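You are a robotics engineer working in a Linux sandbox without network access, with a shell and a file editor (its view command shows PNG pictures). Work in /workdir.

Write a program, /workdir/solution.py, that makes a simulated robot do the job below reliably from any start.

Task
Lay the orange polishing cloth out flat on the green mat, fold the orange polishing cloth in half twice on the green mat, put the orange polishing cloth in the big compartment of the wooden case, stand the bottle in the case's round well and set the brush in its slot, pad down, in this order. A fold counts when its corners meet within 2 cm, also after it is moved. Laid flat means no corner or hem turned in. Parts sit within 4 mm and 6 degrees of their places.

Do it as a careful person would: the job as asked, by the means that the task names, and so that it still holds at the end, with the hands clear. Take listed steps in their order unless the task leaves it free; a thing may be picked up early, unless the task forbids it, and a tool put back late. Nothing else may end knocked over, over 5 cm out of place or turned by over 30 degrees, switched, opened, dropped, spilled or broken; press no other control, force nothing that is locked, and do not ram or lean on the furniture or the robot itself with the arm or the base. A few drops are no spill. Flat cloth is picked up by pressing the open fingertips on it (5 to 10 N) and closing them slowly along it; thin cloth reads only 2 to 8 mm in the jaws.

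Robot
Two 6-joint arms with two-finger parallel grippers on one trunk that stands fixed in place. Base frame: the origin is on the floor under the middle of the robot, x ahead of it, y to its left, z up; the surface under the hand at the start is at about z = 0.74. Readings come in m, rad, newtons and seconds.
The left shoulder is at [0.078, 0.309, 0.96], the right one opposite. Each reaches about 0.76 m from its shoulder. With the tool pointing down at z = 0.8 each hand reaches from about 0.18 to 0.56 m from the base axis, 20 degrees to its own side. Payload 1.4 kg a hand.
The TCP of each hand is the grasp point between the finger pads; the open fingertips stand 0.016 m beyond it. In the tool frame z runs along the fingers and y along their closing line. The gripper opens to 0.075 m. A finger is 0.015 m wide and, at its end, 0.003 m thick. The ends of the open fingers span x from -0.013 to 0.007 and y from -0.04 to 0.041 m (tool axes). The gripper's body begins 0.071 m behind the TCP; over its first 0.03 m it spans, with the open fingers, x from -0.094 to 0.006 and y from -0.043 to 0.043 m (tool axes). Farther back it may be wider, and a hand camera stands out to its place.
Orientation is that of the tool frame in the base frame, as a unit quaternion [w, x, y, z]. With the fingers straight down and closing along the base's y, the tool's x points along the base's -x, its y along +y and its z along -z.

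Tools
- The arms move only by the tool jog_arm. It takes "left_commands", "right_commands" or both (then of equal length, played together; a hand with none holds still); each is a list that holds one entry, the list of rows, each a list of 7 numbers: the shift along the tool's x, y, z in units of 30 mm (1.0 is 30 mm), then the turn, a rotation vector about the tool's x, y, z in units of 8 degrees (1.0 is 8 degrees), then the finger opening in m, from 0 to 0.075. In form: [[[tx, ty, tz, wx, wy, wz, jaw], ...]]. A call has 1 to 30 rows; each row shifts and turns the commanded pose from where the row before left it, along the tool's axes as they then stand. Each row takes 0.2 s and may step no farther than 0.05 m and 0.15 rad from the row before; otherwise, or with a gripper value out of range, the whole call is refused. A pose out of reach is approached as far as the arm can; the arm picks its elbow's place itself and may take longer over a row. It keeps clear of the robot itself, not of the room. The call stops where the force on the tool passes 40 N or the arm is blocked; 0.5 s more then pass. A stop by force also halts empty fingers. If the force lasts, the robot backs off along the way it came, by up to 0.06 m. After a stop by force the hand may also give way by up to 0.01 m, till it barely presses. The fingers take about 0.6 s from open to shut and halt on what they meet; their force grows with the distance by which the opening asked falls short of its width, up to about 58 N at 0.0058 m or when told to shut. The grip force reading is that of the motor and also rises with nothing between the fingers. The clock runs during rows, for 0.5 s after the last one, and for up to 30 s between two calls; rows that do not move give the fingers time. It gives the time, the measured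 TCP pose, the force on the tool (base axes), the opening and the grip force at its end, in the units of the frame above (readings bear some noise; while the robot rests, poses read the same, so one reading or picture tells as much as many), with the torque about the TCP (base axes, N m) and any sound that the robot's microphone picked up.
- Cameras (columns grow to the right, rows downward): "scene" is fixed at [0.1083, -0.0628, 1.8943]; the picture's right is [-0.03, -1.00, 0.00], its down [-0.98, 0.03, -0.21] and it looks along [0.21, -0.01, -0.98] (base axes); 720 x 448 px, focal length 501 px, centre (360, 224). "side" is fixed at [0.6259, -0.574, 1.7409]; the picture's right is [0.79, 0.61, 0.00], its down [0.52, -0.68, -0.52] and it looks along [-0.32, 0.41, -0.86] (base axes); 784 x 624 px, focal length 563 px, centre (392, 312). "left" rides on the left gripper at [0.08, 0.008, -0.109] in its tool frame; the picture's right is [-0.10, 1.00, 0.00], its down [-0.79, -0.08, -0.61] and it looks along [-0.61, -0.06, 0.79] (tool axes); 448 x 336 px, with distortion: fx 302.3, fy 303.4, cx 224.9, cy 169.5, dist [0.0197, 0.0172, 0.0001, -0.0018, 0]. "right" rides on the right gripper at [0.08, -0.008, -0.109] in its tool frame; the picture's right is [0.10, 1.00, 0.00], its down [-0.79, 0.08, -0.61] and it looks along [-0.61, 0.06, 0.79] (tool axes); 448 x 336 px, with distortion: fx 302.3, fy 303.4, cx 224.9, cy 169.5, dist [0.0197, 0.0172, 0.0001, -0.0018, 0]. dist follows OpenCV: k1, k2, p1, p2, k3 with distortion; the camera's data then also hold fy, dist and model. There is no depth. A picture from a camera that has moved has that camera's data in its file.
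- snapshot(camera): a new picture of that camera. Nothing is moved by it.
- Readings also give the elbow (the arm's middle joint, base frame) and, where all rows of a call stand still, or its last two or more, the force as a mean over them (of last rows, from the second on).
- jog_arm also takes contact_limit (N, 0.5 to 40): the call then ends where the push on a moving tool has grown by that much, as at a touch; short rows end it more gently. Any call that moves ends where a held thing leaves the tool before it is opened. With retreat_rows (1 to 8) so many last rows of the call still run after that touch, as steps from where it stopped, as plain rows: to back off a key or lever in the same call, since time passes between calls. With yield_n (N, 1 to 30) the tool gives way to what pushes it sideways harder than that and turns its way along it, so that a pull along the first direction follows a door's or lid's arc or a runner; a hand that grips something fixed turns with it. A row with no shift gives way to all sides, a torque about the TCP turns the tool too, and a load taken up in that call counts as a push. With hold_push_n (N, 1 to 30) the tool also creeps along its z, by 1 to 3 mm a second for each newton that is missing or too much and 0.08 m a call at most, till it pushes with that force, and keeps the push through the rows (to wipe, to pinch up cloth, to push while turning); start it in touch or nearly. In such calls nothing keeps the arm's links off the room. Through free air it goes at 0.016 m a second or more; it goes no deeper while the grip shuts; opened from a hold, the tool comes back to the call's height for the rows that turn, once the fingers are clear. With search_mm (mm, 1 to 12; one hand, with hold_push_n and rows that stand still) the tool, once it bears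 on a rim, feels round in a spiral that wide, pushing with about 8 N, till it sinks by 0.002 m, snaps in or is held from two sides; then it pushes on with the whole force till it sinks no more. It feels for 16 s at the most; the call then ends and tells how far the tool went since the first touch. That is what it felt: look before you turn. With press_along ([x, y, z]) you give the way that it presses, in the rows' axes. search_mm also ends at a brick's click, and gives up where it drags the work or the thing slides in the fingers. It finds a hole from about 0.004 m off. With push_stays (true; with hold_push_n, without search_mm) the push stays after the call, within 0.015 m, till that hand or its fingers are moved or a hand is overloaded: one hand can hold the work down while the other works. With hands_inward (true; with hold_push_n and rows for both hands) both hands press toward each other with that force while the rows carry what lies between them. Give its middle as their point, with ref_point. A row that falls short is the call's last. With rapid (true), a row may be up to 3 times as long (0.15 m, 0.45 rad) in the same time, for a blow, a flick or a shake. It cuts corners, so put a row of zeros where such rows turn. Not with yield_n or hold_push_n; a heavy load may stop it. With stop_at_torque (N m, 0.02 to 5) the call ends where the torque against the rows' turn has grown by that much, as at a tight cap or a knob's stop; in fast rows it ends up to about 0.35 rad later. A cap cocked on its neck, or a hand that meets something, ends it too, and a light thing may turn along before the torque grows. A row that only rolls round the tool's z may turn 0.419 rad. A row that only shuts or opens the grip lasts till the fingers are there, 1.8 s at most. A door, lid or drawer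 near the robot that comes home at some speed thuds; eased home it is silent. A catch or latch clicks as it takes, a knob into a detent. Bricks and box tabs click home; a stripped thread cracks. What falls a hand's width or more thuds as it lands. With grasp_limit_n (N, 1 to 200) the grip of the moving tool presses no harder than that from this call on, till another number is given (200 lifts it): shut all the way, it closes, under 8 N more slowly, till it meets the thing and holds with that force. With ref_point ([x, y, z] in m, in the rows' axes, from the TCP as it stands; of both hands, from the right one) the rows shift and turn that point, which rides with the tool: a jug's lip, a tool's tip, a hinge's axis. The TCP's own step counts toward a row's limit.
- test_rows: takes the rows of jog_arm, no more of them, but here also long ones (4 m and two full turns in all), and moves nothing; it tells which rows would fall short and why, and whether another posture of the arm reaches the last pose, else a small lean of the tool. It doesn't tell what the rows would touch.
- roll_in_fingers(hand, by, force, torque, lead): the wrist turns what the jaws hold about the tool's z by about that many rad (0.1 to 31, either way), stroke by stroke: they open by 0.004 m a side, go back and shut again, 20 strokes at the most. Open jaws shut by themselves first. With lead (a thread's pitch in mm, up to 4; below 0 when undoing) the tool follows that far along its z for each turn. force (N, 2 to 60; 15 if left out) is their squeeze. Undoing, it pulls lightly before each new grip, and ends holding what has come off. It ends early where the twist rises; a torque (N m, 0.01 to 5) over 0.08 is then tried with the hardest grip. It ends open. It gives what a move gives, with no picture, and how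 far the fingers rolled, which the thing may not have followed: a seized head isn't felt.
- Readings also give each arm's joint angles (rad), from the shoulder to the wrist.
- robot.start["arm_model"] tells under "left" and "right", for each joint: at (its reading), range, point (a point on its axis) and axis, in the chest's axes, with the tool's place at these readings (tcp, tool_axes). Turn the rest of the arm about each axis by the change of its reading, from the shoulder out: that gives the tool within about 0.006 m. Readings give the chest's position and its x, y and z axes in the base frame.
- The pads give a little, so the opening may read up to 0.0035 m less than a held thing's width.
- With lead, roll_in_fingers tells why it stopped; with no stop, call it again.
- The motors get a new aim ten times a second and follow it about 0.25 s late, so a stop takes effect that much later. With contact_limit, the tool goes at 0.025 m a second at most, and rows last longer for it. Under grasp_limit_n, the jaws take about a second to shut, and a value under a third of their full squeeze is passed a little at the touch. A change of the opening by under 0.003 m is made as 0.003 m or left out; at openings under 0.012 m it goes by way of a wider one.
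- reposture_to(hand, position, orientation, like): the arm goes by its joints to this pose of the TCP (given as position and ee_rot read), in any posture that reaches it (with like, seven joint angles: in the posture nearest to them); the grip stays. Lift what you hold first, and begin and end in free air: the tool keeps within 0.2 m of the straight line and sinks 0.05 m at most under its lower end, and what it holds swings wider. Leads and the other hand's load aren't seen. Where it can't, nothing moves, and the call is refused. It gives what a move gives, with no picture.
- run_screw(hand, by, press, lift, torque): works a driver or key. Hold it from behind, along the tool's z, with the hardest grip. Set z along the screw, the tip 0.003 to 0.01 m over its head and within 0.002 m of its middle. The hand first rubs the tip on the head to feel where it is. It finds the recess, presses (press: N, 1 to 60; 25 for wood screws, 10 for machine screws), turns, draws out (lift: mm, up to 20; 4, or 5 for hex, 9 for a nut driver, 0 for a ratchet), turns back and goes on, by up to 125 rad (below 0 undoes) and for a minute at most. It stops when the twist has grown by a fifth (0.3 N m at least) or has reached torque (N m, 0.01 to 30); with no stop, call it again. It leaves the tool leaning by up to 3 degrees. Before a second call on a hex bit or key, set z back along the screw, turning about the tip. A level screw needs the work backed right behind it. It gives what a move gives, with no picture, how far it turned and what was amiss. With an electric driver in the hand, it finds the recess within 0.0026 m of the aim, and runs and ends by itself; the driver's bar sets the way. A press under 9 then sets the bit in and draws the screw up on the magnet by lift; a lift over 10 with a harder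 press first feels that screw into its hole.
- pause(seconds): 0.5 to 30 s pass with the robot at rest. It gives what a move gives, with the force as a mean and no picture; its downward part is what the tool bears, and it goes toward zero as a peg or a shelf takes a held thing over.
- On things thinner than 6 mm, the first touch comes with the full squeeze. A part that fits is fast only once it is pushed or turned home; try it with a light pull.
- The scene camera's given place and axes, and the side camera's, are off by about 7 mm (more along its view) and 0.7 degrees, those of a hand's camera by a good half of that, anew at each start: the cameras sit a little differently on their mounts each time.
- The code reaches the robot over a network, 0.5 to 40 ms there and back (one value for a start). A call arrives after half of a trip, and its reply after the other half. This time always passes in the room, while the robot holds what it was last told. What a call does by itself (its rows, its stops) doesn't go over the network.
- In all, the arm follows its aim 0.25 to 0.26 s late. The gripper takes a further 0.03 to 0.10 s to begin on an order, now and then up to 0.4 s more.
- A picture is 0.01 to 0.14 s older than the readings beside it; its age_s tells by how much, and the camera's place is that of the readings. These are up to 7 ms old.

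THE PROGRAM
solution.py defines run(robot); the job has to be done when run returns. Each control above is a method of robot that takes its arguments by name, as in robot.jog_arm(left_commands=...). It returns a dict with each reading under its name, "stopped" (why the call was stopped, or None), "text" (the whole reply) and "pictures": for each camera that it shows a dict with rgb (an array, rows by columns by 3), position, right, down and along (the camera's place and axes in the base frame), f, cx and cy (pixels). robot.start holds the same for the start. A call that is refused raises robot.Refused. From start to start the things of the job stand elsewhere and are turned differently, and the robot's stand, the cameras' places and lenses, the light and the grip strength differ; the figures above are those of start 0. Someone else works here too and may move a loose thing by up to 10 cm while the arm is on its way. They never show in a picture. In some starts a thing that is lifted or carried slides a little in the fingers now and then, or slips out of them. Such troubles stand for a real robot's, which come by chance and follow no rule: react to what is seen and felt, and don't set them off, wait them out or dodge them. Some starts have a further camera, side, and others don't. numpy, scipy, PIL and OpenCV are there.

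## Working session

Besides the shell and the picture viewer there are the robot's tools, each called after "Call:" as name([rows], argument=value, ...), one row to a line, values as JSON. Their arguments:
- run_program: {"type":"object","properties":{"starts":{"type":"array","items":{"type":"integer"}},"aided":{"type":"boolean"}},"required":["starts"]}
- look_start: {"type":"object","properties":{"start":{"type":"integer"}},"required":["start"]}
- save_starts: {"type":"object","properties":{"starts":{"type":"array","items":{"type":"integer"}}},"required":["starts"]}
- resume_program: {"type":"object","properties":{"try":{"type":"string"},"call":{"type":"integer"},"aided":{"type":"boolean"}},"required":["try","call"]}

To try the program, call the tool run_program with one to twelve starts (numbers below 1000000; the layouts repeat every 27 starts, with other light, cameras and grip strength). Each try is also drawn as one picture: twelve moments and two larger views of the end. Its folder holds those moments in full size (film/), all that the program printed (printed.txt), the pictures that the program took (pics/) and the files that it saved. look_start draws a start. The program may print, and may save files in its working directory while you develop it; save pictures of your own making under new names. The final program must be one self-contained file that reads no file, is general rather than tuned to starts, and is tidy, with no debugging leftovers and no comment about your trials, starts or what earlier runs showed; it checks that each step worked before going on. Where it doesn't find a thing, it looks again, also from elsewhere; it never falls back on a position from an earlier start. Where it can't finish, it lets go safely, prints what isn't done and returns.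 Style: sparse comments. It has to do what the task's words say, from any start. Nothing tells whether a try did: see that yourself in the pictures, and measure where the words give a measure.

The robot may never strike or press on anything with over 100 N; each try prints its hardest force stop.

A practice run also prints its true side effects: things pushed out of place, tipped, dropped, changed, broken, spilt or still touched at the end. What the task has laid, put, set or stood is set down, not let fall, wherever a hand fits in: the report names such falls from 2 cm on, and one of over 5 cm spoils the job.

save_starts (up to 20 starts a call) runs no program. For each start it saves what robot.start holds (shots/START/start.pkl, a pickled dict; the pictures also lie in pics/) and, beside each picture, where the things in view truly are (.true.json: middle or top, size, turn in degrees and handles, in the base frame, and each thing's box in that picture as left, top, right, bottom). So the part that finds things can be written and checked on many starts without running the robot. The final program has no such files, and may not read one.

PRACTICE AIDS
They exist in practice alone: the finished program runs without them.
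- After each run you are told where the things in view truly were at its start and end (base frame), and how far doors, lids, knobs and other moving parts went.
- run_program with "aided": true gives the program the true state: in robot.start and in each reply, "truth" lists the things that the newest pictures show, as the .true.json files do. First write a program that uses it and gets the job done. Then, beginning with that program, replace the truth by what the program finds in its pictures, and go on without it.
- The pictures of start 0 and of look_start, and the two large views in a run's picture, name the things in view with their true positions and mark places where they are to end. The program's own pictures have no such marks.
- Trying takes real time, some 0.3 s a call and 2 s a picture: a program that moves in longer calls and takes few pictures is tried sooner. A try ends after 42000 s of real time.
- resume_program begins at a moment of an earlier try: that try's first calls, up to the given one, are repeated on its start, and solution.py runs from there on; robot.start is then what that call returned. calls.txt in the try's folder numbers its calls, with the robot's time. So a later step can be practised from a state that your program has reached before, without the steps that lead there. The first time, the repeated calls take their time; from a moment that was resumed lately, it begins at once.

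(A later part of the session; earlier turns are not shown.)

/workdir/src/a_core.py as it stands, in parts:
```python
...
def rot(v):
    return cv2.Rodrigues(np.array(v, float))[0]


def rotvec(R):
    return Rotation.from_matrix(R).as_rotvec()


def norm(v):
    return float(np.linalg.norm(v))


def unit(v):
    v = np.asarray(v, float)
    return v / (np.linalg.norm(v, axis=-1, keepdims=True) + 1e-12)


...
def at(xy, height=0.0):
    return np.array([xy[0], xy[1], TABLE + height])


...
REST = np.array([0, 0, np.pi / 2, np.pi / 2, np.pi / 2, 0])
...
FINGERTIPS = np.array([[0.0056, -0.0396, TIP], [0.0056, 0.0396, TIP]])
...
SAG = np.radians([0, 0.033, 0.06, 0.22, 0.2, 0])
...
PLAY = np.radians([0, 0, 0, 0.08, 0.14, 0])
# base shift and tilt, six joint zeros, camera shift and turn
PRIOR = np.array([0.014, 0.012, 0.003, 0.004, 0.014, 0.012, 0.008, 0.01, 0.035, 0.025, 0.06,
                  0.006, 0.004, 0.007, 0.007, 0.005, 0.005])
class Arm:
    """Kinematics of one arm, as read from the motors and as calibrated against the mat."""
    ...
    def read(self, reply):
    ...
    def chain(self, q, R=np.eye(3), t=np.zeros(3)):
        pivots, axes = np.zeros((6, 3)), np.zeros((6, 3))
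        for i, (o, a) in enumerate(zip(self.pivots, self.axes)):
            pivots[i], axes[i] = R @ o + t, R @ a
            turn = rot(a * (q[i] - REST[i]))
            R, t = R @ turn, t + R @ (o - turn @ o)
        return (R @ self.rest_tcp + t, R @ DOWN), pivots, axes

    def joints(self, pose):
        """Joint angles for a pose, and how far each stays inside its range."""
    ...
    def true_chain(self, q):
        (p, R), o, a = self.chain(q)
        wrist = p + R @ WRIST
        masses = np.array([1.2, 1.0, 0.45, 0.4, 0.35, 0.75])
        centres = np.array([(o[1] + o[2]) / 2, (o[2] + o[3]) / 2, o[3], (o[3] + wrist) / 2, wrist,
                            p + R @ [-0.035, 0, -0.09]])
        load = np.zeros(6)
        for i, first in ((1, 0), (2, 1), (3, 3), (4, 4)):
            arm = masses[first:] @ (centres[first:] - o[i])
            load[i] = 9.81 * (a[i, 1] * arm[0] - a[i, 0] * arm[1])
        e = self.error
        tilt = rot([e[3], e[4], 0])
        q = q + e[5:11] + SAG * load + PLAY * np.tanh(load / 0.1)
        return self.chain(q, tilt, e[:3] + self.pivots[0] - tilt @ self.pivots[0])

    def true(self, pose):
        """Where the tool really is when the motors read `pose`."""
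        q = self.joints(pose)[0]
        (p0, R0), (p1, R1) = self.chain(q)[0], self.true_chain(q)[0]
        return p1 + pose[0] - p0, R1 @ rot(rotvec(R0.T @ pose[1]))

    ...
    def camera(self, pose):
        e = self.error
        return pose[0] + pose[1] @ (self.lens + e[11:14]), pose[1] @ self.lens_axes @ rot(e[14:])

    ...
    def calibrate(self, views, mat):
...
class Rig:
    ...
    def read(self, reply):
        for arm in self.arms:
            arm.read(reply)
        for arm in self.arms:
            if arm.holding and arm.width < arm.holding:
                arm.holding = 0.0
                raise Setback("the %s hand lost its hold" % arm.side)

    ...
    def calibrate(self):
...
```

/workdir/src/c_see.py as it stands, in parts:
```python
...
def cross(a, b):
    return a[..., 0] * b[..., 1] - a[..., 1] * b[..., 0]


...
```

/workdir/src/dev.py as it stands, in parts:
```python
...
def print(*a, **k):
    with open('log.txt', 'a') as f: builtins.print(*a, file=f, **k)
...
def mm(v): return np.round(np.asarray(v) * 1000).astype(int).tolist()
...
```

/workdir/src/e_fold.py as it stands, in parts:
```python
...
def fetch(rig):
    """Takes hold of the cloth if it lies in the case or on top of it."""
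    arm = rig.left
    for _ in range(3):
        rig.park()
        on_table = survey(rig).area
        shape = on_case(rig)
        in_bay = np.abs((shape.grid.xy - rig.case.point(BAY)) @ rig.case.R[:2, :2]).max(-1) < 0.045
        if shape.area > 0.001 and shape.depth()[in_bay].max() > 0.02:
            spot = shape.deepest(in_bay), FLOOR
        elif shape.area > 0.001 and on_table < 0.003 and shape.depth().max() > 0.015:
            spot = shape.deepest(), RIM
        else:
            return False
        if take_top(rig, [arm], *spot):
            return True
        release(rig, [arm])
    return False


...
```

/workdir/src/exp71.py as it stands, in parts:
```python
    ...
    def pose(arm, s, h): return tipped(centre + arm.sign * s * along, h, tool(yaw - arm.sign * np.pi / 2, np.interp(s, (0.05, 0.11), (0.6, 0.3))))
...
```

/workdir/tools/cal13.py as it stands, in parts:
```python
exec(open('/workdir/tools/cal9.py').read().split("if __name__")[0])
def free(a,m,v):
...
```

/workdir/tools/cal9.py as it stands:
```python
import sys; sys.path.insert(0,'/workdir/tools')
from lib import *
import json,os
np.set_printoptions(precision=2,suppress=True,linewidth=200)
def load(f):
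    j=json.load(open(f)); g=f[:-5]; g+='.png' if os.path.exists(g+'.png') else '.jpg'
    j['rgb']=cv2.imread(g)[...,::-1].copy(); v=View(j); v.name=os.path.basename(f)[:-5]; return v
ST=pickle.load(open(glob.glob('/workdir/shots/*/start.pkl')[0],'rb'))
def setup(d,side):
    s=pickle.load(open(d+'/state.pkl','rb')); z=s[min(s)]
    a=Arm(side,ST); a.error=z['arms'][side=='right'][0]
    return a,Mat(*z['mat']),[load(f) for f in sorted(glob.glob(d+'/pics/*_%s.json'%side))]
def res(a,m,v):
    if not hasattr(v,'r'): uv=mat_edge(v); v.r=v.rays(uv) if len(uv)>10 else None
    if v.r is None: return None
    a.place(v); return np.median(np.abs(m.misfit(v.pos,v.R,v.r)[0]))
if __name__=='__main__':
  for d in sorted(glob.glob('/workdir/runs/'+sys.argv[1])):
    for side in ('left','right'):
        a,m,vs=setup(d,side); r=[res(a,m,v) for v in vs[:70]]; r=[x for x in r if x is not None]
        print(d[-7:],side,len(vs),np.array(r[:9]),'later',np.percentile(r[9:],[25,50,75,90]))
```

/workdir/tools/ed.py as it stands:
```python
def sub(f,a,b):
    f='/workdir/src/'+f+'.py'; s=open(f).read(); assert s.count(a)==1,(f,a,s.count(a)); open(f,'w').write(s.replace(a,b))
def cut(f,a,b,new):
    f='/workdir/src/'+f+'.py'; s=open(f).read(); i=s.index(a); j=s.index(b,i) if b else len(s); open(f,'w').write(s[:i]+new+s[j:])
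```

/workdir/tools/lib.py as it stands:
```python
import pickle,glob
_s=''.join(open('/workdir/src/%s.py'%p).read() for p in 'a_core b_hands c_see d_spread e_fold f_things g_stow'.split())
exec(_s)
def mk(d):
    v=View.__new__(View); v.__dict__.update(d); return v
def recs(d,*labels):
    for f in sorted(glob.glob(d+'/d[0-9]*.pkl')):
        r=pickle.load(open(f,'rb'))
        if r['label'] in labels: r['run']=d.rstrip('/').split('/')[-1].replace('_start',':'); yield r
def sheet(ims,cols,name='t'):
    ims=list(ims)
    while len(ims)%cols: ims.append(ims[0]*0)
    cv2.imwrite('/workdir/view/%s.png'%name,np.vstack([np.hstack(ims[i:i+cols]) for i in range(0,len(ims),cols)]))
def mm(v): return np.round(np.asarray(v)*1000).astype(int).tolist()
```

```bash
cd /workdir && cat > tools/cal14.py <<'EOF'
exec(open('/workdir/tools/cal9.py').read().split("if __name__")[0])
D=pickle.load(open(sys.argv[1],'rb'))
LO=np.diag(np.repeat([0.0004,0.0012],3)**2)
def jac(a,q):
    (p,R),o,x=a.chain(q); return np.vstack([np.cross(x,p-o).T,x.T])
def model(a,kind,q,x):
    a.error=x[:17]
    if kind!='A':
        s=np.r_[x[17:20],0,0,0]; J=jac(a,q); lim=abs(x[20])
        if kind=='damp': dq=np.linalg.solve(J.T@J+(lim*0.1)**2*np.eye(6),J.T@s)
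        else: dq=np.linalg.solve(J,s)
        if kind=='max': dq*=min(1,lim/np.abs(dq).max())
        if kind=='norm': dq*=min(1,lim/norm(dq))
        if kind=='clip': dq=np.clip(dq,-lim,lim)
        if kind=='frac':
            f=min(1,lim/np.abs(dq).max()); a.error=a.error.copy(); a.error[:3]+=f*s[:3]; dq*=0
        q=q+dq
    return a.camera(a.true_chain(q)[0])
def fit(key,kind):
    d=D[key]; a=Arm(key[1],ST); rows=[(n,q,p,R,np.linalg.cholesky(np.linalg.inv(np.linalg.inv(H)+LO)).T) for n,q,p,R,H in d['rows']]
    def dev(x):
        o=[]
        for n,q,p,R,W in rows:
            pm,Rm=model(a,kind,q,x); o.append(np.r_[p-pm,cv2.Rodrigues(R@Rm.T)[0].ravel()])
        return o
    def f(x):
        r=[row[4]@e for row,e in zip(rows,dev(x))]
        ax=a.lens_axes@rot(x[14:17])
        for tip,ray in zip(FINGERTIPS,d['tips']):
            c=ax.T@(tip-a.lens-x[11:14]); r.append((c[:2]/c[2]-ray[:2]/ray[2])/0.0018)
        return np.r_[np.concatenate(r),x[:17]/PRIOR,x[17:20]/[0.03,0.01,0.005],(x[20]-0.15)/0.2]
    x=np.r_[d['err'],0.23*d['err'][8],0,0,0.15]
    if kind!='A': x[0]-=x[17]
    s=least_squares(f,x,x_scale=0.01,max_nfev=15)
    return s,rows,dev(s.x),a
if __name__=='__main__':
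  for key in D:
    if abs(D[key]['err'][8])<0.04: continue
    for kind in sys.argv[2:]:
        s,rows,dv,a=fit(key,kind); print(key,kind,'cost %.0f'%s.cost,mm(s.x))
EOF
time python3 tools/cal14.py /tmp/c164.pkl A max clip damp frac
```

```text
('164_start21', 'left') A cost 579 [-15, 5, 12, -4, -14, 6, 16, 26, -116, 12, 69, 0, -1, -2, 4, 1, 1, 0, 0, 0, 150]
('164_start21', 'left') max cost 171 [-2, 0, -3, -2, -14, -1, 20, -18, -74, 11, 63, 0, 0, -1, 3, -1, 0, -18, 3, 8, 110]
('164_start21', 'left') clip cost 577 [-15, 4, 12, -5, -15, 5, 18, 26, -114, 12, 67, 0, -1, -2, 4, 1, 1, -1, 0, 0, -2]
('164_start21', 'left') damp cost 576 [-11, 4, 3, -4, -14, 6, 17, 21, -112, 12, 68, 0, -1, -1, 4, 1, 1, -5, 0, 9, 155]
('164_start21', 'left') frac cost 173 [-2, 0, -3, -1, -13, 0, 19, -22, -71, 10, 64, 0, 0, -1, 3, -2, 0, -18, 3, 8, 112]
('164_start7', 'left') A cost 186 [7, -2, -5, 1, -25, 7, 24, -20, 75, 6, -3, 0, 0, -1, 2, -4, 1, 0, 0, 0, 150]
('164_start7', 'left') max cost 83 [-6, 0, -7, 5, -29, 12, 15, 16, 47, 3, 0, 1, 0, -2, 1, -4, 1, 18, -2, 7, 241]
('164_start7', 'left') clip cost 64 [7, -5, -5, 5, -29, 10, 14, -3, 66, 2, -1, 1, 0, -1, 2, -4, 1, 3, 3, 0, 22]
('164_start7', 'left') damp cost 75 [-15, -7, 1, 6, -32, 15, 13, 11, 55, 3, 2, 1, 0, -2, 2, -3, 0, 28, 4, -3, 13]
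('164_start7', 'left') frac cost 75 [-12, 2, -8, 5, -26, 12, 18, 3, 55, 3, 0, 1, 0, -2, 1, -4, 1, 22, -3, 8, 290]
('164_start9', 'left') A cost 516 [-33, 8, 13, 8, 2, 8, 4, 31, -155, -2, 15, 1, -3, -3, -1, 4, -2, 0, 0, 0, 150]
('164_start9', 'left') max cost 58 [-16, 7, -2, 4, -8, 1, 9, -6, -113, -4, 15, -1, -2, 0, 1, -4, 0, -22, -2, 7, 120]
('164_start9', 'left') clip cost 345 [-34, 7, 8, 5, 1, 0, 18, -2, -131, -1, 12, 0, -2, -1, 0, -1, -2, -5, 0, 3, 15]
('164_start9', 'left') damp cost 477 [-21, 22, -1, 7, 5, 5, 2, 26, -150, 4, 11, 1, -3, -3, -1, 3, -1, -13, -16, 13, 144]
('164_start9', 'left') frac cost 59 [-16, 8, -2, 5, -6, 1, 8, -10, -111, -6, 16, -1, -2, 0, 1, -4, 0, -23, -2, 7, 127]
('164_start9', 'right') A cost 235 [-4, 8, -9, 0, -22, -25, 19, -35, 91, -28, 30, 3, 1, -4, -4, -2, -3, 0, 0, 0, 150]
('164_start9', 'right') max cost 53 [-18, 11, -6, -5, -20, -21, 9, 10, 53, -31, 31, 4, 1, -6, -6, -5, -1, 19, -4, 5, 218]
('164_start9', 'right') clip cost 160 [-5, 7, -5, 0, -21, -23, 20, -27, 80, -28, 33, 3, 1, -4, -5, -3, -3, 3, -1, -3, -4]
('164_start9', 'right') damp cost 69 [-23, 15, 0, -8, -21, -19, 7, 4, 62, -32, 35, 4, 1, -6, -6, -4, -2, 25, -9, -3, 75]
('164_start9', 'right') frac cost 50 [-23, 11, -7, -4, -18, -22, 12, -3, 62, -31, 30, 3, 1, -5, -5, -5, 0, 22, -5, 5, 241]
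real	0m31.850s
user	0m31.669s
sys	0m0.040s
```

```bash
cd /workdir && python3 - <<'EOF'
s=open('tools/cal14.py').read()
s=s.replace("        q=q+dq\n","""        if kind in ('inv','invn'):
            dq*=0
            for _ in range(6):
                d=np.linalg.solve(jac(a,q+dq),s); d*=min(1,lim/(np.abs(d).max() if kind=='inv' else norm(d))); dq=0.3*dq+0.7*d if _ else d
        if kind=='exact':
            p,R=a.chain(q)[0]; dq=a.joints((p+s[:3],R))[0]-q; dq*=min(1,lim/np.abs(dq).max())
        q=q+dq
""")
s=s.replace("print(key,kind,'cost %.0f'%s.cost,mm(s.x))","""print(key,kind,'cost %.0f'%s.cost,mm(s.x))
    a.error[:5]=0
    for q in (Arm(key[1],ST).q,REST): print('   ref',q,mm(a.chain(q)[0][0]-a.true_chain(q)[0][0]))""")
open('tools/cal14.py','w').write(s)
EOF
time python3 tools/cal14.py /tmp/c164.pkl norm exact invn inv; for s in 7 9 21; do python3 -c "
import pickle;s=pickle.load(open('/workdir/shots/$s/start.pkl','rb'));print(s['left_joint angles'],s['right_joint angles'],s['left_position'],s['right_position'])"; done
```

```text
('164_start21', 'left') norm cost 172 [-1, -1, -3, -2, -14, -1, 20, -17, -74, 11, 63, 0, 0, -1, 3, -1, 0, -19, 3, 9, 147]
('164_start21', 'left') exact cost 192 [-3, 0, -4, -2, -15, -1, 19, -16, -75, 10, 63, 0, 0, -1, 3, -2, -1, -17, 3, 10, 91]
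('164_start21', 'left') invn cost 188 [-2, 0, -3, -4, -16, 0, 22, -18, -74, 11, 63, -1, 0, 0, 4, -1, 0, -18, 4, 9, 127]
('164_start21', 'left') inv cost 184 [-3, 0, -4, -3, -15, 0, 20, -16, -74, 11, 63, -1, 0, 0, 3, -2, 0, -17, 4, 9, 87]
   ref [-0.46  0.09  1.81  1.24  1.58 -0.46] [-18, -8, 6]
   ref [0.   0.   1.57 1.57 1.57 0.  ] [-22, 1, 6]
('164_start7', 'left') norm cost 84 [-6, 0, -7, 5, -29, 12, 15, 17, 46, 3, 0, 1, 0, -2, 1, -4, 1, 18, -2, 7, 296]
('164_start7', 'left') exact cost 89 [-9, -1, -8, 4, -28, 12, 18, 2, 58, 6, 0, 1, 0, -1, 1, -4, 1, 20, 0, 6, 369]
('164_start7', 'left') invn cost 104 [-2, -3, -7, 5, -26, 9, 20, -9, 65, 5, -2, 1, 0, -1, 0, -5, 1, 11, 1, 4, 172]
('164_start7', 'left') inv cost 104 [-2, -3, -7, 5, -26, 9, 20, -9, 65, 5, -2, 1, 0, -1, 0, -5, 1, 11, 1, 4, 139]
   ref [-0.46  0.09  1.81  1.24  1.58 -0.46] [12, 8, 2]
   ref [0.   0.   1.57 1.57 1.57 0.  ] [13, 1, 1]
('164_start9', 'left') norm cost 58 [-15, 7, -2, 4, -9, 1, 9, -6, -113, -4, 15, -1, -2, 0, 1, -4, 0, -23, -2, 8, 159]
('164_start9', 'left') exact cost 58 [-14, 9, -3, 2, -7, 0, 10, -7, -113, -2, 15, -1, -2, 0, 1, -4, 0, -24, -2, 9, 120]
('164_start9', 'left') invn cost 54 [-14, 9, -3, 0, -7, 1, 11, -8, -112, 0, 15, -1, -2, 1, 1, -4, 1, -24, -1, 7, 163]
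('164_start9', 'left') inv cost 54 [-15, 8, -2, 1, -7, 1, 11, -8, -112, 0, 15, -1, -2, 1, 1, -4, 1, -23, -1, 7, 119]
   ref [-0.46  0.09  1.81  1.24  1.58 -0.46] [-25, -11, 6]
   ref [0.   0.   1.57 1.57 1.57 0.  ] [-29, 1, 6]
('164_start9', 'right') norm cost 53 [-18, 11, -6, -5, -20, -21, 9, 10, 53, -31, 31, 4, 1, -6, -6, -5, -1, 19, -4, 5, 268]
('164_start9', 'right') exact cost 54 [-19, 13, -7, -3, -21, -22, 14, -5, 65, -29, 29, 3, 1, -5, -5, -5, 0, 18, -6, 4, 252]
('164_start9', 'right') invn cost 67 [-15, 13, -8, -2, -20, -24, 16, -16, 74, -28, 29, 3, 1, -5, -5, -4, -1, 13, -6, 2, 204]
('164_start9', 'right') inv cost 67 [-15, 13, -8, -2, -20, -24, 16, -15, 73, -28, 28, 3, 1, -5, -5, -4, 0, 13, -6, 2, 164]
   ref [0.46 0.15 1.48 1.51 1.57 0.46] [11, 6, -1]
   ref [0.   0.   1.57 1.57 1.57 0.  ] [14, -1, -2]
[-0.468, 0.103, 0.0, 1.794, 1.248, 1.583, -0.468] [0.253, 0.197, 0.0, 1.674, 1.271, 1.566, 0.257] [0.2809, 0.4361, 0.9608] [0.3288, -0.2182, 0.9638]
[-0.548, 0.089, 0.0, 1.806, 1.239, 1.581, -0.541] [0.545, 0.284, 0.0, 1.405, 1.447, 1.571, 0.543] [0.2686, 0.4559, 0.9614] [0.3116, -0.1212, 1.0033]
[-0.634, 0.091, 0.0, 1.796, 1.248, 1.581, -0.628] [0.726, 0.202, 0.0, 1.548, 1.391, 1.567, 0.724] [0.2547, 0.4772, 0.9637] [0.2587, -0.0841, 0.9937]
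real	1m1.927s
user	1m1.464s
sys	0m0.057s
```

```bash
cd /workdir && cat > tools/cal15.py <<'EOF'
exec(open('/workdir/tools/cal14.py').read().split("if __name__=='__main__':\n  for key in D")[0])
def model(a,kind,q,x):
    a.error=x[:17].copy(); a.error[:5]=0
    k,lim,how=kind[:3]
    s=np.r_[k*(a.chain(REST)[0][0]-a.true_chain(REST)[0][0]),0,0,0]; s[:3]+=x[17:20]*0.1
    a.error=x[:17]
    if how=='max':
        dq=np.linalg.solve(jac(a,q),s); dq*=min(1,lim/np.abs(dq).max())
    if how=='exact':
        p,R=a.chain(q)[0]; dq=a.joints((p+s[:3],R))[0]-q; dq*=min(1,lim/np.abs(dq).max())
    if how=='inv':
        dq=np.zeros(6)
        for _ in range(5):
            J=jac(a,q+dq); d=np.linalg.solve(J.T@J+kind[3]**2*np.eye(6),J.T@s); d*=min(1,lim/np.abs(d).max()); dq=0.3*dq+0.7*d if _ else d
    return a.camera(a.true_chain(q+dq)[0])
def show(key,kind,all=True):
    s,rows,dv,a=fit(key,kind); print(key,kind,'cost %.0f'%s.cost,mm(s.x))
    if all:
      for (n,q,p,R,W),e in zip(rows,dv):
        Q=rot([0,0,a.sign*q[0]]); dt=e[:3]+np.cross(e[3:],a.chain(q)[0][0]-p); c=norm(W@e)**2/2
        if c>4 or q[2]<0.8: print('  ',n[:3],q,mm(Q@dt),mm(Q@e[3:]),'%.0f'%c)
if __name__=='__main__':
  for key in D:
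    for kind in eval(sys.argv[2]): show(key,kind,len(sys.argv)>3)
EOF
time python3 tools/cal15.py /tmp/c164.pkl "[(1,0.12,'inv',0.001)]" v
```

```text
('164_start21', 'left') (1, 0.12, 'inv', 0.001) cost 200 [0, 1, -1, -6, -17, 1, 28, -21, -74, 12, 68, -1, 0, 0, 4, -3, 3, 33, 30, 3, 150]
   005 [ 0.26  0.5   1.18  1.09  1.26 -1.54] [0, -1, -1] [-3, -6, -1] 6
   008 [ 0.75  0.74  0.88  1.21  1.82 -0.52] [-1, 2, 0] [-1, -8, -3] 6
   012 [0.63 0.12 1.77 0.74 1.59 0.02] [-1, 0, -3] [0, -5, -6] 7
   014 [0.44 0.53 1.3  0.91 1.29 0.25] [-1, -2, -1] [2, -2, -5] 11
   017 [0.55 0.87 0.86 1.03 1.45 0.89] [-2, 1, 0] [0, 1, 3] 8
   019 [0.73 0.48 1.41 0.78 1.67 1.06] [-1, -1, -1] [-1, -2, -5] 5
   048 [ 0.22  0.58  1.36  1.1   1.27 -1.25] [1, -1, -1] [0, -6, 0] 7
   050 [ 0.22  0.71  1.16  1.17  1.27 -1.25] [0, -2, -1] [0, -7, 0] 8
   052 [ 0.22  0.79  1.01  1.23  1.27 -1.25] [-2, -1, 1] [0, -5, 0] 8
   059 [ 0.23  0.92  0.78  1.33  1.27 -1.25] [-1, 0, 0] [0, 1, 4] 6
   061 [ 0.23  0.96  0.71  1.36  1.27 -1.25] [-1, 1, -1] [0, 3, 5] 11
   063 [ 0.23  1.    0.63  1.4   1.27 -1.25] [-1, 2, -1] [0, 4, 7] 21
   070 [0.9  0.75 1.16 1.13 1.87 1.3 ] [-1, 0, 1] [0, -4, -5] 6
   072 [0.9  0.84 1.01 1.19 1.87 1.31] [-1, -1, 1] [0, -3, -5] 7
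   074 [0.91 0.89 0.91 1.24 1.87 1.31] [-1, -1, 1] [0, -3, -5] 8
   079 [0.91 0.96 0.77 1.3  1.87 1.31] [0, 1, 0] [-1, -1, -1] 1
   081 [0.91 1.01 0.69 1.33 1.88 1.31] [0, 2, 0] [-3, 1, 2] 9
   083 [0.91 1.05 0.61 1.37 1.88 1.31] [0, 3, 0] [-4, 3, 5] 27
('164_start21', 'right') (1, 0.12, 'inv', 0.001) cost 34 [4, -1, -2, -3, -9, -5, 0, 0, -12, -23, 1, -2, 0, 3, 1, 1, -1, 0, -1, 0, 150]
   028 [ 0.67  0.75  0.82  1.39  1.95 -0.97] [-1, 0, 1] [3, -1, 4] 5
   032 [0.26 0.87 0.84 1.22 1.25 0.17] [-1, 2, 0] [-2, -2, 3] 6
   100 [ 0.06  0.93  0.76  1.34  1.27 -1.25] [0, -1, 0] [0, 0, -2] 2
   103 [ 0.06  0.98  0.67  1.38  1.27 -1.25] [0, 0, 0] [0, -1, -1] 1
   105 [ 0.06  1.01  0.61  1.42  1.27 -1.25] [0, 0, 0] [0, 0, -1] 1
   121 [0.84 0.97 0.77 1.3  1.87 1.29] [0, 0, 0] [0, 0, -1] 1
   123 [0.84 1.   0.7  1.33 1.87 1.29] [0, 0, 0] [0, 0, 0] 0
   125 [0.84 1.04 0.63 1.36 1.87 1.29] [0, 0, 0] [0, 0, 0] 0
('164_start7', 'left') (1, 0.12, 'inv', 0.001) cost 108 [-2, -2, -4, 3, -28, 9, 24, -2, 57, 5, -2, 1, 0, -1, 1, -5, 1, -10, 3, 4, 150]
   010 [ 0.48  0.74  0.76  1.41  1.15 -0.22] [1, 0, 0] [1, -1, -4] 4
   019 [0.61 0.41 1.3  1.04 1.28 0.22] [-1, -1, -1] [2, -1, -5] 8
   021 [1.19 0.64 1.02 1.18 1.99 0.93] [0, -2, 0] [1, 0, -5] 11
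   054 [ 0.41  0.85  0.9   1.28  1.27 -1.25] [0, 0, 1] [2, -5, 1] 5
   059 [ 0.41  0.92  0.77  1.34  1.28 -1.25] [-1, 0, 0] [0, -1, 2] 1
   061 [ 0.41  0.96  0.7   1.37  1.28 -1.25] [-1, 1, -1] [-2, 3, 4] 11
   063 [ 0.41  1.    0.62  1.41  1.28 -1.25] [-2, 1, -2] [-4, 5, 5] 31
   079 [1.09 0.97 0.75 1.31 1.87 1.3 ] [0, 0, 0] [0, -1, 0] 0
   081 [1.09 1.02 0.68 1.34 1.87 1.3 ] [0, 0, 0] [0, 0, 1] 1
   083 [1.09 1.05 0.61 1.37 1.87 1.3 ] [0, 1, 0] [0, -2, -1] 3
('164_start7', 'right') (1, 0.12, 'inv', 0.001) cost 35 [-10, -4, -2, 1, -13, -12, 6, -9, 18, -16, 16, 7, -3, -6, -1, 4, 2, 13, -1, 0, 150]
   042 [0.66 0.1  1.89 0.8  1.9  1.57] [0, 1, 0] [-1, 1, 3] 4
   100 [-0.09  0.94  0.74  1.36  1.27 -1.25] [0, 1, 0] [-1, 0, 0] 1
   103 [-0.09  0.98  0.66  1.39  1.27 -1.25] [0, 1, 0] [-1, 1, 0] 1
   105 [-0.09  1.03  0.56  1.44  1.27 -1.25] [0, 0, 0] [0, 0, -1] 0
   121 [0.69 0.96 0.78 1.29 1.87 1.3 ] [0, 0, 0] [0, 0, 0] 0
   123 [0.69 1.   0.71 1.32 1.87 1.3 ] [0, 0, 0] [0, -1, -1] 0
   125 [0.69 1.05 0.62 1.37 1.87 1.3 ] [0, -1, 0] [-1, 0, -2] 1
('164_start9', 'left') (1, 0.12, 'inv', 0.001) cost 56 [-15, 8, -2, 0, -7, 0, 12, -7, -113, 0, 13, -1, -2, 1, 1, -3, 0, 59, -13, 2, 150]
   022 [1.1  0.48 1.2  1.1  1.89 1.56] [0, 1, -2] [1, 3, -2] 6
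   059 [ 0.35  0.94  0.75  1.35  1.28 -1.25] [1, 1, 0] [-2, 4, 0] 1
   061 [ 0.35  0.97  0.7   1.38  1.28 -1.25] [1, 1, 0] [-2, 5, 0] 3
   063 [ 0.35  1.    0.63  1.41  1.28 -1.24] [1, 1, 0] [-3, 6, 0] 3
   066 [1.03 0.42 1.7  0.92 1.87 1.29] [0, 1, 0] [-1, -1, 2] 5
   079 [1.03 0.98 0.74 1.32 1.87 1.3 ] [-1, 0, 0] [-1, -2, -3] 1
   081 [1.03 1.02 0.67 1.35 1.87 1.3 ] [-1, 0, 0] [-1, -1, -2] 2
   083 [1.03 1.05 0.61 1.38 1.87 1.3 ] [-1, 1, 0] [-2, -2, -3] 1
('164_start9', 'right') (1, 0.12, 'inv', 0.001) cost 88 [-13, 10, -4, -1, -22, -22, 20, -10, 66, -28, 33, 3, 1, -5, -5, -3, -3, -14, -31, 6, 150]
   033 [ 0.43 -0.28  2.05  0.9   1.49  0.69] [-1, 0, -1] [-1, -1, 5] 5
   100 [ 0.03  0.94  0.75  1.35  1.27 -1.25] [0, 0, -1] [0, 4, 0] 2
   103 [ 0.03  0.97  0.68  1.38  1.27 -1.25] [0, 0, -1] [1, 6, 0] 7
   105 [ 0.03  1.02  0.6   1.42  1.27 -1.25] [-1, 0, -2] [1, 8, 1] 18
   121 [0.81 0.97 0.76 1.3  1.86 1.29] [0, 0, 1] [1, 0, -2] 1
   123 [0.81 1.01 0.69 1.33 1.86 1.29] [0, -1, 1] [0, 0, -2] 2
   125 [0.81 1.05 0.61 1.37 1.86 1.29] [-1, -1, 1] [1, 0, -2] 4
real	0m32.285s
user	0m32.114s
sys	0m0.082s
```

```bash
cd /workdir && sed -i 's/s\[:3\]+=x\[17:20\]\*0.1/s[:3]+=x[17:20]*0.03/' tools/cal15.py && time python3 tools/cal15.py /tmp/c164.pkl "[(0.85,0.10,'inv',0.001),(0.85,0.12,'inv',0.001),(0.85,0.14,'inv',0.001),(1,0.14,'inv',0.001),(1,0.14,'inv',0.01),(1,0.14,'exact')]" | cut -c1-75
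```

```text
('164_start21', 'left') (0.85, 0.1, 'inv', 0.001) cost 203 [-1, 3, 0, -5, -
('164_start21', 'left') (0.85, 0.12, 'inv', 0.001) cost 219 [1, 4, 0, -6, -
('164_start21', 'left') (0.85, 0.14, 'inv', 0.001) cost 400 [3, 3, -1, -6, 
('164_start21', 'left') (1, 0.14, 'inv', 0.001) cost 240 [3, 4, 0, -6, -17,
('164_start21', 'left') (1, 0.14, 'inv', 0.01) cost 249 [3, 4, 0, -6, -17, 
('164_start21', 'left') (1, 0.14, 'exact') cost 235 [3, 3, 0, -5, -17, 5, 2
('164_start21', 'right') (0.85, 0.1, 'inv', 0.001) cost 34 [4, -1, -2, -3, 
('164_start21', 'right') (0.85, 0.12, 'inv', 0.001) cost 34 [4, -1, -2, -3,
('164_start21', 'right') (0.85, 0.14, 'inv', 0.001) cost 34 [4, -1, -2, -3,
('164_start21', 'right') (1, 0.14, 'inv', 0.001) cost 34 [4, -1, -2, -3, -9
('164_start21', 'right') (1, 0.14, 'inv', 0.01) cost 34 [4, -1, -2, -3, -9,
('164_start21', 'right') (1, 0.14, 'exact') cost 34 [4, -1, -2, -3, -9, -5,
('164_start7', 'left') (0.85, 0.1, 'inv', 0.001) cost 112 [0, -2, -4, 3, -2
('164_start7', 'left') (0.85, 0.12, 'inv', 0.001) cost 109 [-1, -2, -4, 2, 
('164_start7', 'left') (0.85, 0.14, 'inv', 0.001) cost 111 [-2, -2, -4, 2, 
('164_start7', 'left') (1, 0.14, 'inv', 0.001) cost 108 [-3, -2, -4, 2, -28
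('164_start7', 'left') (1, 0.14, 'inv', 0.01) cost 100 [-3, -2, -4, 3, -28,
('164_start7', 'left') (1, 0.14, 'exact') cost 107 [-3, -3, -4, 3, -28, 8, 
('164_start7', 'right') (0.85, 0.1, 'inv', 0.001) cost 35 [-8, -5, -2, 1, -
('164_start7', 'right') (0.85, 0.12, 'inv', 0.001) cost 35 [-8, -5, -2, 1, 
('164_start7', 'right') (0.85, 0.14, 'inv', 0.001) cost 35 [-8, -5, -2, 1, 
('164_start7', 'right') (1, 0.14, 'inv', 0.001) cost 35 [-8, -5, -2, 1, -13
('164_start7', 'right') (1, 0.14, 'inv', 0.01) cost 34 [-9, -5, -2, 1, -13,
('164_start7', 'right') (1, 0.14, 'exact') cost 34 [-9, -5, -2, 0, -13, -12
('164_start9', 'left') (0.85, 0.1, 'inv', 0.001) cost 72 [-18, 6, -1, 1, -8
('164_start9', 'left') (0.85, 0.12, 'inv', 0.001) cost 60 [-16, 7, -1, -1, 
('164_start9', 'left') (0.85, 0.14, 'inv', 0.001) cost 57 [-14, 7, -1, -2, 
('164_start9', 'left') (1, 0.14, 'inv', 0.001) cost 63 [-13, 7, -2, -1, -6,
('164_start9', 'left') (1, 0.14, 'inv', 0.01) cost 64 [-13, 7, -2, -2, -7, 
('164_start9', 'left') (1, 0.14, 'exact') cost 73 [-14, 6, -2, 0, -7, -3, 1
('164_start9', 'right') (0.85, 0.1, 'inv', 0.001) cost 112 [-11, 8, -4, -1,
('164_start9', 'right') (0.85, 0.12, 'inv', 0.001) cost 106 [-12, 8, -4, 0,
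('164_start9', 'right') (0.85, 0.14, 'inv', 0.001) cost 106 [-13, 8, -4, 0,
('164_start9', 'right') (1, 0.14, 'inv', 0.001) cost 101 [-13, 8, -4, 0, -2
('164_start9', 'right') (1, 0.14, 'inv', 0.01) cost 88 [-14, 8, -4, -1, -24
('164_start9', 'right') (1, 0.14, 'exact') cost 90 [-13, 8, -4, -1, -24, -1
real	2m31.603s
user	2m30.346s
sys	0m0.082s
```

```bash
cd /workdir && python3 - <<'EOF'
exec(open('tools/ed.py').read())
sub('a_core',"""        q = q + e[5:11] + SAG * load + PLAY * np.tanh(load / 0.1)
        return self.chain(q, tilt, e[:3] + self.pivots[0] - tilt @ self.pivots[0])
""","""        # Part of the shift makes up for the joints' zeros; it fades as the elbow straightens.
        offset, out = np.array([e[6:9] @ [-0.084, 0.18, 0.24], 0, 0.006]), unit(o[3] - o[1])
        kept = min(1, 0.15 * abs(np.cross(a[2], o[3] - o[2]) @ out) / (abs(offset @ out) + 1e-9))
        q = q + e[5:11] + SAG * load + PLAY * np.tanh(load / 0.1)
        return self.chain(q, tilt, e[:3] - (1 - kept) * offset + self.pivots[0] - tilt @ self.pivots[0])
""")
sub('a_core',"PRIOR = np.array([0.014, 0.012,","PRIOR = np.array([0.02, 0.012,")
sub('a_core',"0.01, 0.035, 0.025, 0.06,","0.01, 0.05, 0.025, 0.06,")
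sub('a_core',"""        for _ in range(3):
            p, R = self.true(guess)
            guess = guess[0] + pose[0] - p, rot(rotvec(pose[1] @ R.T @ guess[1]))
""","""        for _ in range(6):
            p, R = self.true(guess)
            guess = guess[0] + pose[0] - p, rot(rotvec(pose[1] @ R.T @ guess[1]))
            if norm(pose[0] - p) < 0.0005:
                break
""")
EOF
cat > tools/cal16.py <<'EOF'
exec(open('/workdir/tools/cal9.py').read().split("if __name__")[0])
D=pickle.load(open('/tmp/c164.pkl','rb'))
for (d,side),z in D.items():
    a,m,vs=setup('/workdir/runs/'+d,side); a.error=a.error*0; a.calibrate(vs[1:9],m); print(d,side,mm(a.error),round(a.fit,2))
    o=[]
    for n,q,p,R,H in z['rows'][8:]:
        t=a.true_chain(q)[0]; pm,Rm=a.camera(t); w=rotvec(R@Rm.T); Q=rot([0,0,a.sign*q[0]])
        if q[2]<0.95 or q[2]>1.5: o.append('%.2f:%s'%(q[2],str(mm(Q@(p-pm+np.cross(w,t[0]-p)))).replace(' ','')))
    print('  ',' '.join(o))
EOF
python3 tools/cal16.py
```

```text
164_start21 left [-18, 3, 2, -2, -11, 3, 4, -8, -75, 10, 63, 0, -1, -1, 3, 2, 1] 0.33
   1.70:[0,1,0] 0.92:[0,1,-1] 0.85:[0,1,-1] 0.78:[0,1,-1] 0.71:[-1,1,-2] 0.63:[-1,2,-2] 1.69:[0,1,0] 0.91:[-1,0,0] 0.83:[0,1,-1] 0.77:[1,3,-1] 0.69:[2,5,-2] 0.61:[2,5,-2]
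164_start21 right [0, -2, 0, -1, -8, -7, 0, -3, -10, -23, -6, -2, 0, 3, 2, -1, -1] 0.2
   1.70:[1,-2,1] 0.90:[1,-1,0] 0.82:[1,-1,0] 0.76:[1,-2,0] 0.67:[1,-2,0] 0.61:[1,-1,0] 1.70:[-1,-1,0] 0.91:[-1,-2,0] 0.84:[-1,-1,0] 0.77:[-1,-1,0] 0.70:[-1,-1,0] 0.63:[-1,-1,0]
164_start7 left [9, -3, -1, 6, -25, 11, 15, 6, 53, 4, -7, 1, 0, -2, 2, -2, -2] 0.26
   1.70:[-1,-3,-6] 0.90:[-1,0,0] 0.84:[-1,0,0] 0.77:[-2,1,0] 0.70:[-2,1,-1] 0.62:[-3,2,-1] 1.69:[0,-1,2] 0.88:[0,2,0] 0.82:[0,2,0] 0.75:[0,2,0] 0.68:[0,2,0] 0.61:[0,2,0]
164_start7 right [-6, -5, -1, -1, -11, -10, 3, -4, 13, -17, 16, 8, -3, -6, -2, 4, 1] 0.13
   1.69:[0,-2,0] 0.88:[0,-1,0] 0.80:[0,-1,0] 0.74:[0,0,0] 0.66:[0,0,0] 0.56:[0,-1,0] 1.70:[0,-1,0] 0.92:[0,-1,0] 0.85:[0,-2,1] 0.78:[0,-2,0] 0.71:[0,-2,0] 0.62:[0,-2,0]
164_start9 left [-38, 8, 3, 2, -3, 2, 6, -17, -101, -5, 17, -1, -2, 1, 3, -4, 2] 0.34
   1.71:[0,0,0] 0.90:[-3,-1,1] 0.82:[-3,0,0] 0.75:[-2,0,0] 0.70:[-2,0,0] 0.63:[-2,0,-1] 1.70:[0,0,-1] 0.89:[1,-1,-1] 0.82:[0,-2,-1] 0.74:[-2,-4,0] 0.67:[-3,-8,0] 0.61:[-5,-9,1]
164_start9 right [-1, 6, -2, -5, -16, -19, 9, 0, 59, -31, 33, 4, 2, -6, -5, -5, -3] 0.2
   0.89:[0,0,1] 0.82:[0,1,1] 0.75:[-1,1,0] 0.68:[-1,1,0] 0.60:[-2,2,0] 1.70:[0,-1,0] 0.90:[0,-2,1] 0.83:[0,-2,1] 0.76:[0,-3,1] 0.69:[1,-4,1] 0.61:[2,-5,2]
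```

```bash
cd /workdir && ls shots/9 shots/9/pics; python3 - <<'EOF'
import json,pickle
for s in (7,9,21):
    import glob
    j=json.load(open(glob.glob('/workdir/shots/%d/pics/*scene.true.json'%s)[0]))
    t=j if isinstance(j,list) else j.get('things',j)
    print([x for x in t if 'mat' in str(x.get('name'))])
    z=pickle.load(open('/workdir/shots/%d/start.pkl'%s,'rb')); print(z['chest position'],z['chest axes'])
D=pickle.load(open('/tmp/c164.pkl','rb'))
for k in D: print(k,D[k]['mat'])
EOF
```

```text
shots/9:
pics
start.pkl

shots/9/pics:
000_left.json
000_left.png
000_left.true.json
000_right.json
000_right.png
000_right.true.json
000_scene.json
000_scene.png
000_scene.true.json
000_side.json
000_side.png
000_side.true.json
[{'name': 'green mat', 'top': [0.525, -0.155, 0.74], 'size': [0.36, 0.3], 'yaw': -90.0}]
[0.0003, 0.0001, 0.9599] [[1.0, -0.0004, 0.0], [0.0004, 1.0, 0.0], [0.0, 0.0, 1.0]]
[{'name': 'green mat', 'top': [0.525, -0.105, 0.74], 'size': [0.36, 0.3], 'yaw': -90.0}]
[0.0001, 0.0001, 0.9599] [[1.0, -0.0004, 0.0], [0.0004, 1.0, 0.0], [0.0, 0.0, 1.0]]
[{'name': 'green mat', 'top': [0.575, -0.055, 0.74], 'size': [0.36, 0.3], 'yaw': -90.0}]
[-0.0, 0.0001, 0.9599] [[1.0, -0.0004, 0.0], [0.0004, 1.0, 0.0], [0.0, 0.0, 1.0]]
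('164_start21', 'left') (array([ 0.57699996, -0.05599999]), np.float64(0.0))
('164_start21', 'right') (array([ 0.57699996, -0.05599999]), np.float64(0.0))
('164_start7', 'left') (array([ 0.51598632, -0.16201334]), np.float64(-0.006756306527476497))
('164_start7', 'right') (array([ 0.51598632, -0.16201334]), np.float64(-0.006756306527476497))
('164_start9', 'left') (array([ 0.51028967, -0.10088319]), np.float64(-0.007575228562676006))
('164_start9', 'right') (array([ 0.51028967, -0.10088319]), np.float64(-0.007575228562676006))
```

```bash
cd /workdir && cat > tools/cal17.py <<'EOF'
exec(open('/workdir/tools/cal9.py').read().split("if __name__")[0])
D=pickle.load(open('/tmp/c164.pkl','rb'))
T={'164_start7':(0.525,-0.155),'164_start9':(0.525,-0.105),'164_start21':(0.575,-0.055)}
for key in [('164_start9','left'),('164_start9','right'),('164_start21','left')]:
    z=D[key]; a=Arm(key[1],ST); a.error=z['err']; c,yaw=z['mat']; print(key)
    for n,q,p,R,H in z['rows'][8:]:
        M=rot([0,0,-yaw]); p=M@(p-at(c))+at(T[key[0]]); R=M@R
        Rt=R@(a.lens_axes@rot(a.error[14:])).T; pt=p-Rt@(a.lens+a.error[11:14]); p0,R0=a.chain(q)[0]
        print(q[[0,2]],'dq',mm(a.joints((pt,Rt))[0]-q),'dp',mm(pt-p0),'w',mm(rotvec(Rt@R0.T)))
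EOF
python3 tools/cal17.py
```

```text
('164_start9', 'left')
[0.35 1.71] dq [25, -89, 112, -137, 10, 49] dp [-1, -8, 4] w [-33, -94, 23]
[0.35 1.35] dq [24, -100, 149, -161, 11, 45] dp [-2, -9, 4] w [-31, -94, 20]
[0.35 1.15] dq [19, -93, 154, -169, 9, 39] dp [1, -9, 2] w [-31, -92, 19]
[0.35 1.01] dq [13, -85, 150, -169, 7, 34] dp [5, -8, 1] w [-31, -89, 19]
[0.35 0.9 ] dq [10, -78, 145, -168, 6, 30] dp [7, -8, 0] w [-31, -87, 19]
[0.35 0.82] dq [8, -74, 143, -168, 5, 28] dp [9, -7, 0] w [-30, -85, 19]
[0.35 0.75] dq [5, -69, 139, -167, 4, 25] dp [11, -7, -2] w [-30, -84, 19]
[0.35 0.7 ] dq [3, -65, 136, -166, 4, 23] dp [13, -6, -2] w [-30, -83, 19]
[0.35 0.63] dq [2, -61, 134, -166, 3, 23] dp [14, -6, -3] w [-30, -82, 19]
[1.03 1.7 ] dq [54, -34, 48, -97, 8, 78] dp [-11, -23, 2] w [-94, -50, 21]
[1.03 1.35] dq [48, -40, 70, -117, 7, 68] dp [-11, -23, 1] w [-94, -50, 17]
[1.03 1.15] dq [45, -46, 84, -126, 6, 64] dp [-11, -23, 1] w [-94, -50, 16]
[1.03 1.01] dq [44, -51, 98, -134, 6, 62] dp [-11, -23, 1] w [-93, -50, 16]
[1.03 0.89] dq [43, -56, 110, -140, 6, 62] dp [-11, -23, 0] w [-93, -49, 17]
[1.03 0.82] dq [42, -63, 124, -148, 6, 60] dp [-11, -23, 0] w [-92, -49, 16]
[1.03 0.74] dq [41, -73, 144, -159, 5, 59] dp [-11, -22, 0] w [-93, -49, 16]
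[1.03 0.67] dq [41, -79, 158, -166, 6, 60] dp [-11, -23, 0] w [-92, -49, 16]
[1.03 0.61] dq [39, -88, 177, -177, 5, 57] dp [-10, -22, 0] w [-93, -49, 16]
('164_start9', 'right')
[0.04 1.35] dq [-16, 70, -101, 101, -24, 30] dp [-2, -2, -3] w [24, 80, -43]
[0.03 1.16] dq [-16, 79, -122, 113, -24, 30] dp [-3, -3, -3] w [24, 80, -43]
[0.04 1.01] dq [-17, 86, -138, 121, -24, 31] dp [-3, -3, -3] w [24, 79, -44]
[0.03 0.89] dq [-15, 94, -155, 131, -24, 32] dp [-5, -3, -4] w [24, 81, -44]
[0.03 0.82] dq [-14, 93, -153, 132, -24, 32] dp [-6, -2, -5] w [24, 83, -43]
[0.03 0.75] dq [-13, 96, -157, 136, -24, 32] dp [-8, -2, -5] w [24, 85, -42]
[0.03 0.68] dq [-13, 98, -162, 140, -26, 33] dp [-9, -2, -6] w [25, 87, -42]
[0.03 0.6 ] dq [-12, 103, -172, 147, -25, 33] dp [-11, -1, -7] w [25, 89, -41]
[0.81 1.7 ] dq [-41, 38, -30, 55, -19, 1] dp [4, -14, -7] w [-31, 58, -41]
[0.81 1.36] dq [-39, 42, -43, 66, -19, 6] dp [5, -14, -7] w [-32, 58, -43]
[0.81 1.17] dq [-37, 48, -55, 73, -19, 7] dp [5, -15, -8] w [-32, 59, -43]
[0.81 1.01] dq [-36, 56, -70, 82, -18, 9] dp [5, -15, -8] w [-33, 59, -43]
[0.81 0.9 ] dq [-36, 62, -84, 91, -19, 9] dp [5, -15, -8] w [-34, 60, -43]
[0.81 0.83] dq [-37, 69, -98, 98, -19, 9] dp [6, -15, -8] w [-33, 60, -44]
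[0.81 0.76] dq [-36, 78, -117, 107, -18, 10] dp [6, -15, -8] w [-34, 60, -44]
[0.81 0.69] dq [-36, 85, -131, 115, -18, 11] dp [6, -16, -9] w [-34, 60, -45]
[0.81 0.61] dq [-36, 102, -166, 134, -18, 11] dp [5, -16, -8] w [-34, 60, -45]
('164_start21', 'left')
[0.21 1.7 ] dq [2, -77, 92, -92, 13, 64] dp [-4, 1, 4] w [-8, -57, 60]
[0.22 1.36] dq [4, -83, 118, -110, 13, 65] dp [-4, 1, 4] w [-8, -56, 60]
[0.22 1.16] dq [5, -93, 146, -127, 14, 66] dp [-5, 0, 3] w [-8, -56, 60]
[0.22 1.01] dq [4, -97, 158, -134, 13, 65] dp [-4, 0, 3] w [-8, -54, 60]
[0.22 0.92] dq [2, -92, 159, -137, 14, 66] dp [-2, 1, 2] w [-7, -51, 62]
[0.22 0.85] dq [1, -88, 156, -137, 13, 66] dp [0, 1, 1] w [-7, -49, 63]
[0.23 0.78] dq [0, -83, 155, -139, 14, 66] dp [1, 1, 0] w [-6, -47, 64]
[0.23 0.71] dq [-1, -79, 154, -140, 14, 66] dp [3, 1, -1] w [-6, -46, 65]
[0.23 0.63] dq [-2, -77, 156, -143, 14, 66] dp [4, 2, -2] w [-5, -44, 67]
[0.9  1.69] dq [39, -55, 69, -76, 23, 102] dp [-6, -11, 4] w [-68, -64, 60]
[0.9  1.36] dq [36, -63, 96, -96, 22, 94] dp [-7, -11, 3] w [-68, -65, 56]
[0.9  1.16] dq [35, -73, 118, -110, 22, 92] dp [-8, -12, 3] w [-68, -64, 54]
[0.9  1.01] dq [35, -80, 136, -121, 22, 91] dp [-8, -12, 3] w [-68, -64, 54]
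[0.91 0.91] dq [34, -87, 152, -129, 21, 90] dp [-9, -12, 3] w [-68, -63, 54]
[0.91 0.83] dq [30, -85, 156, -134, 21, 88] dp [-7, -12, 2] w [-67, -62, 56]
[0.91 0.77] dq [27, -83, 155, -135, 20, 86] dp [-5, -12, 1] w [-66, -61, 58]
[0.91 0.69] dq [20, -80, 158, -139, 18, 84] dp [-1, -11, 0] w [-65, -59, 61]
[0.91 0.61] dq [15, -77, 157, -141, 17, 81] dp [1, -11, -1] w [-64, -57, 64]
```

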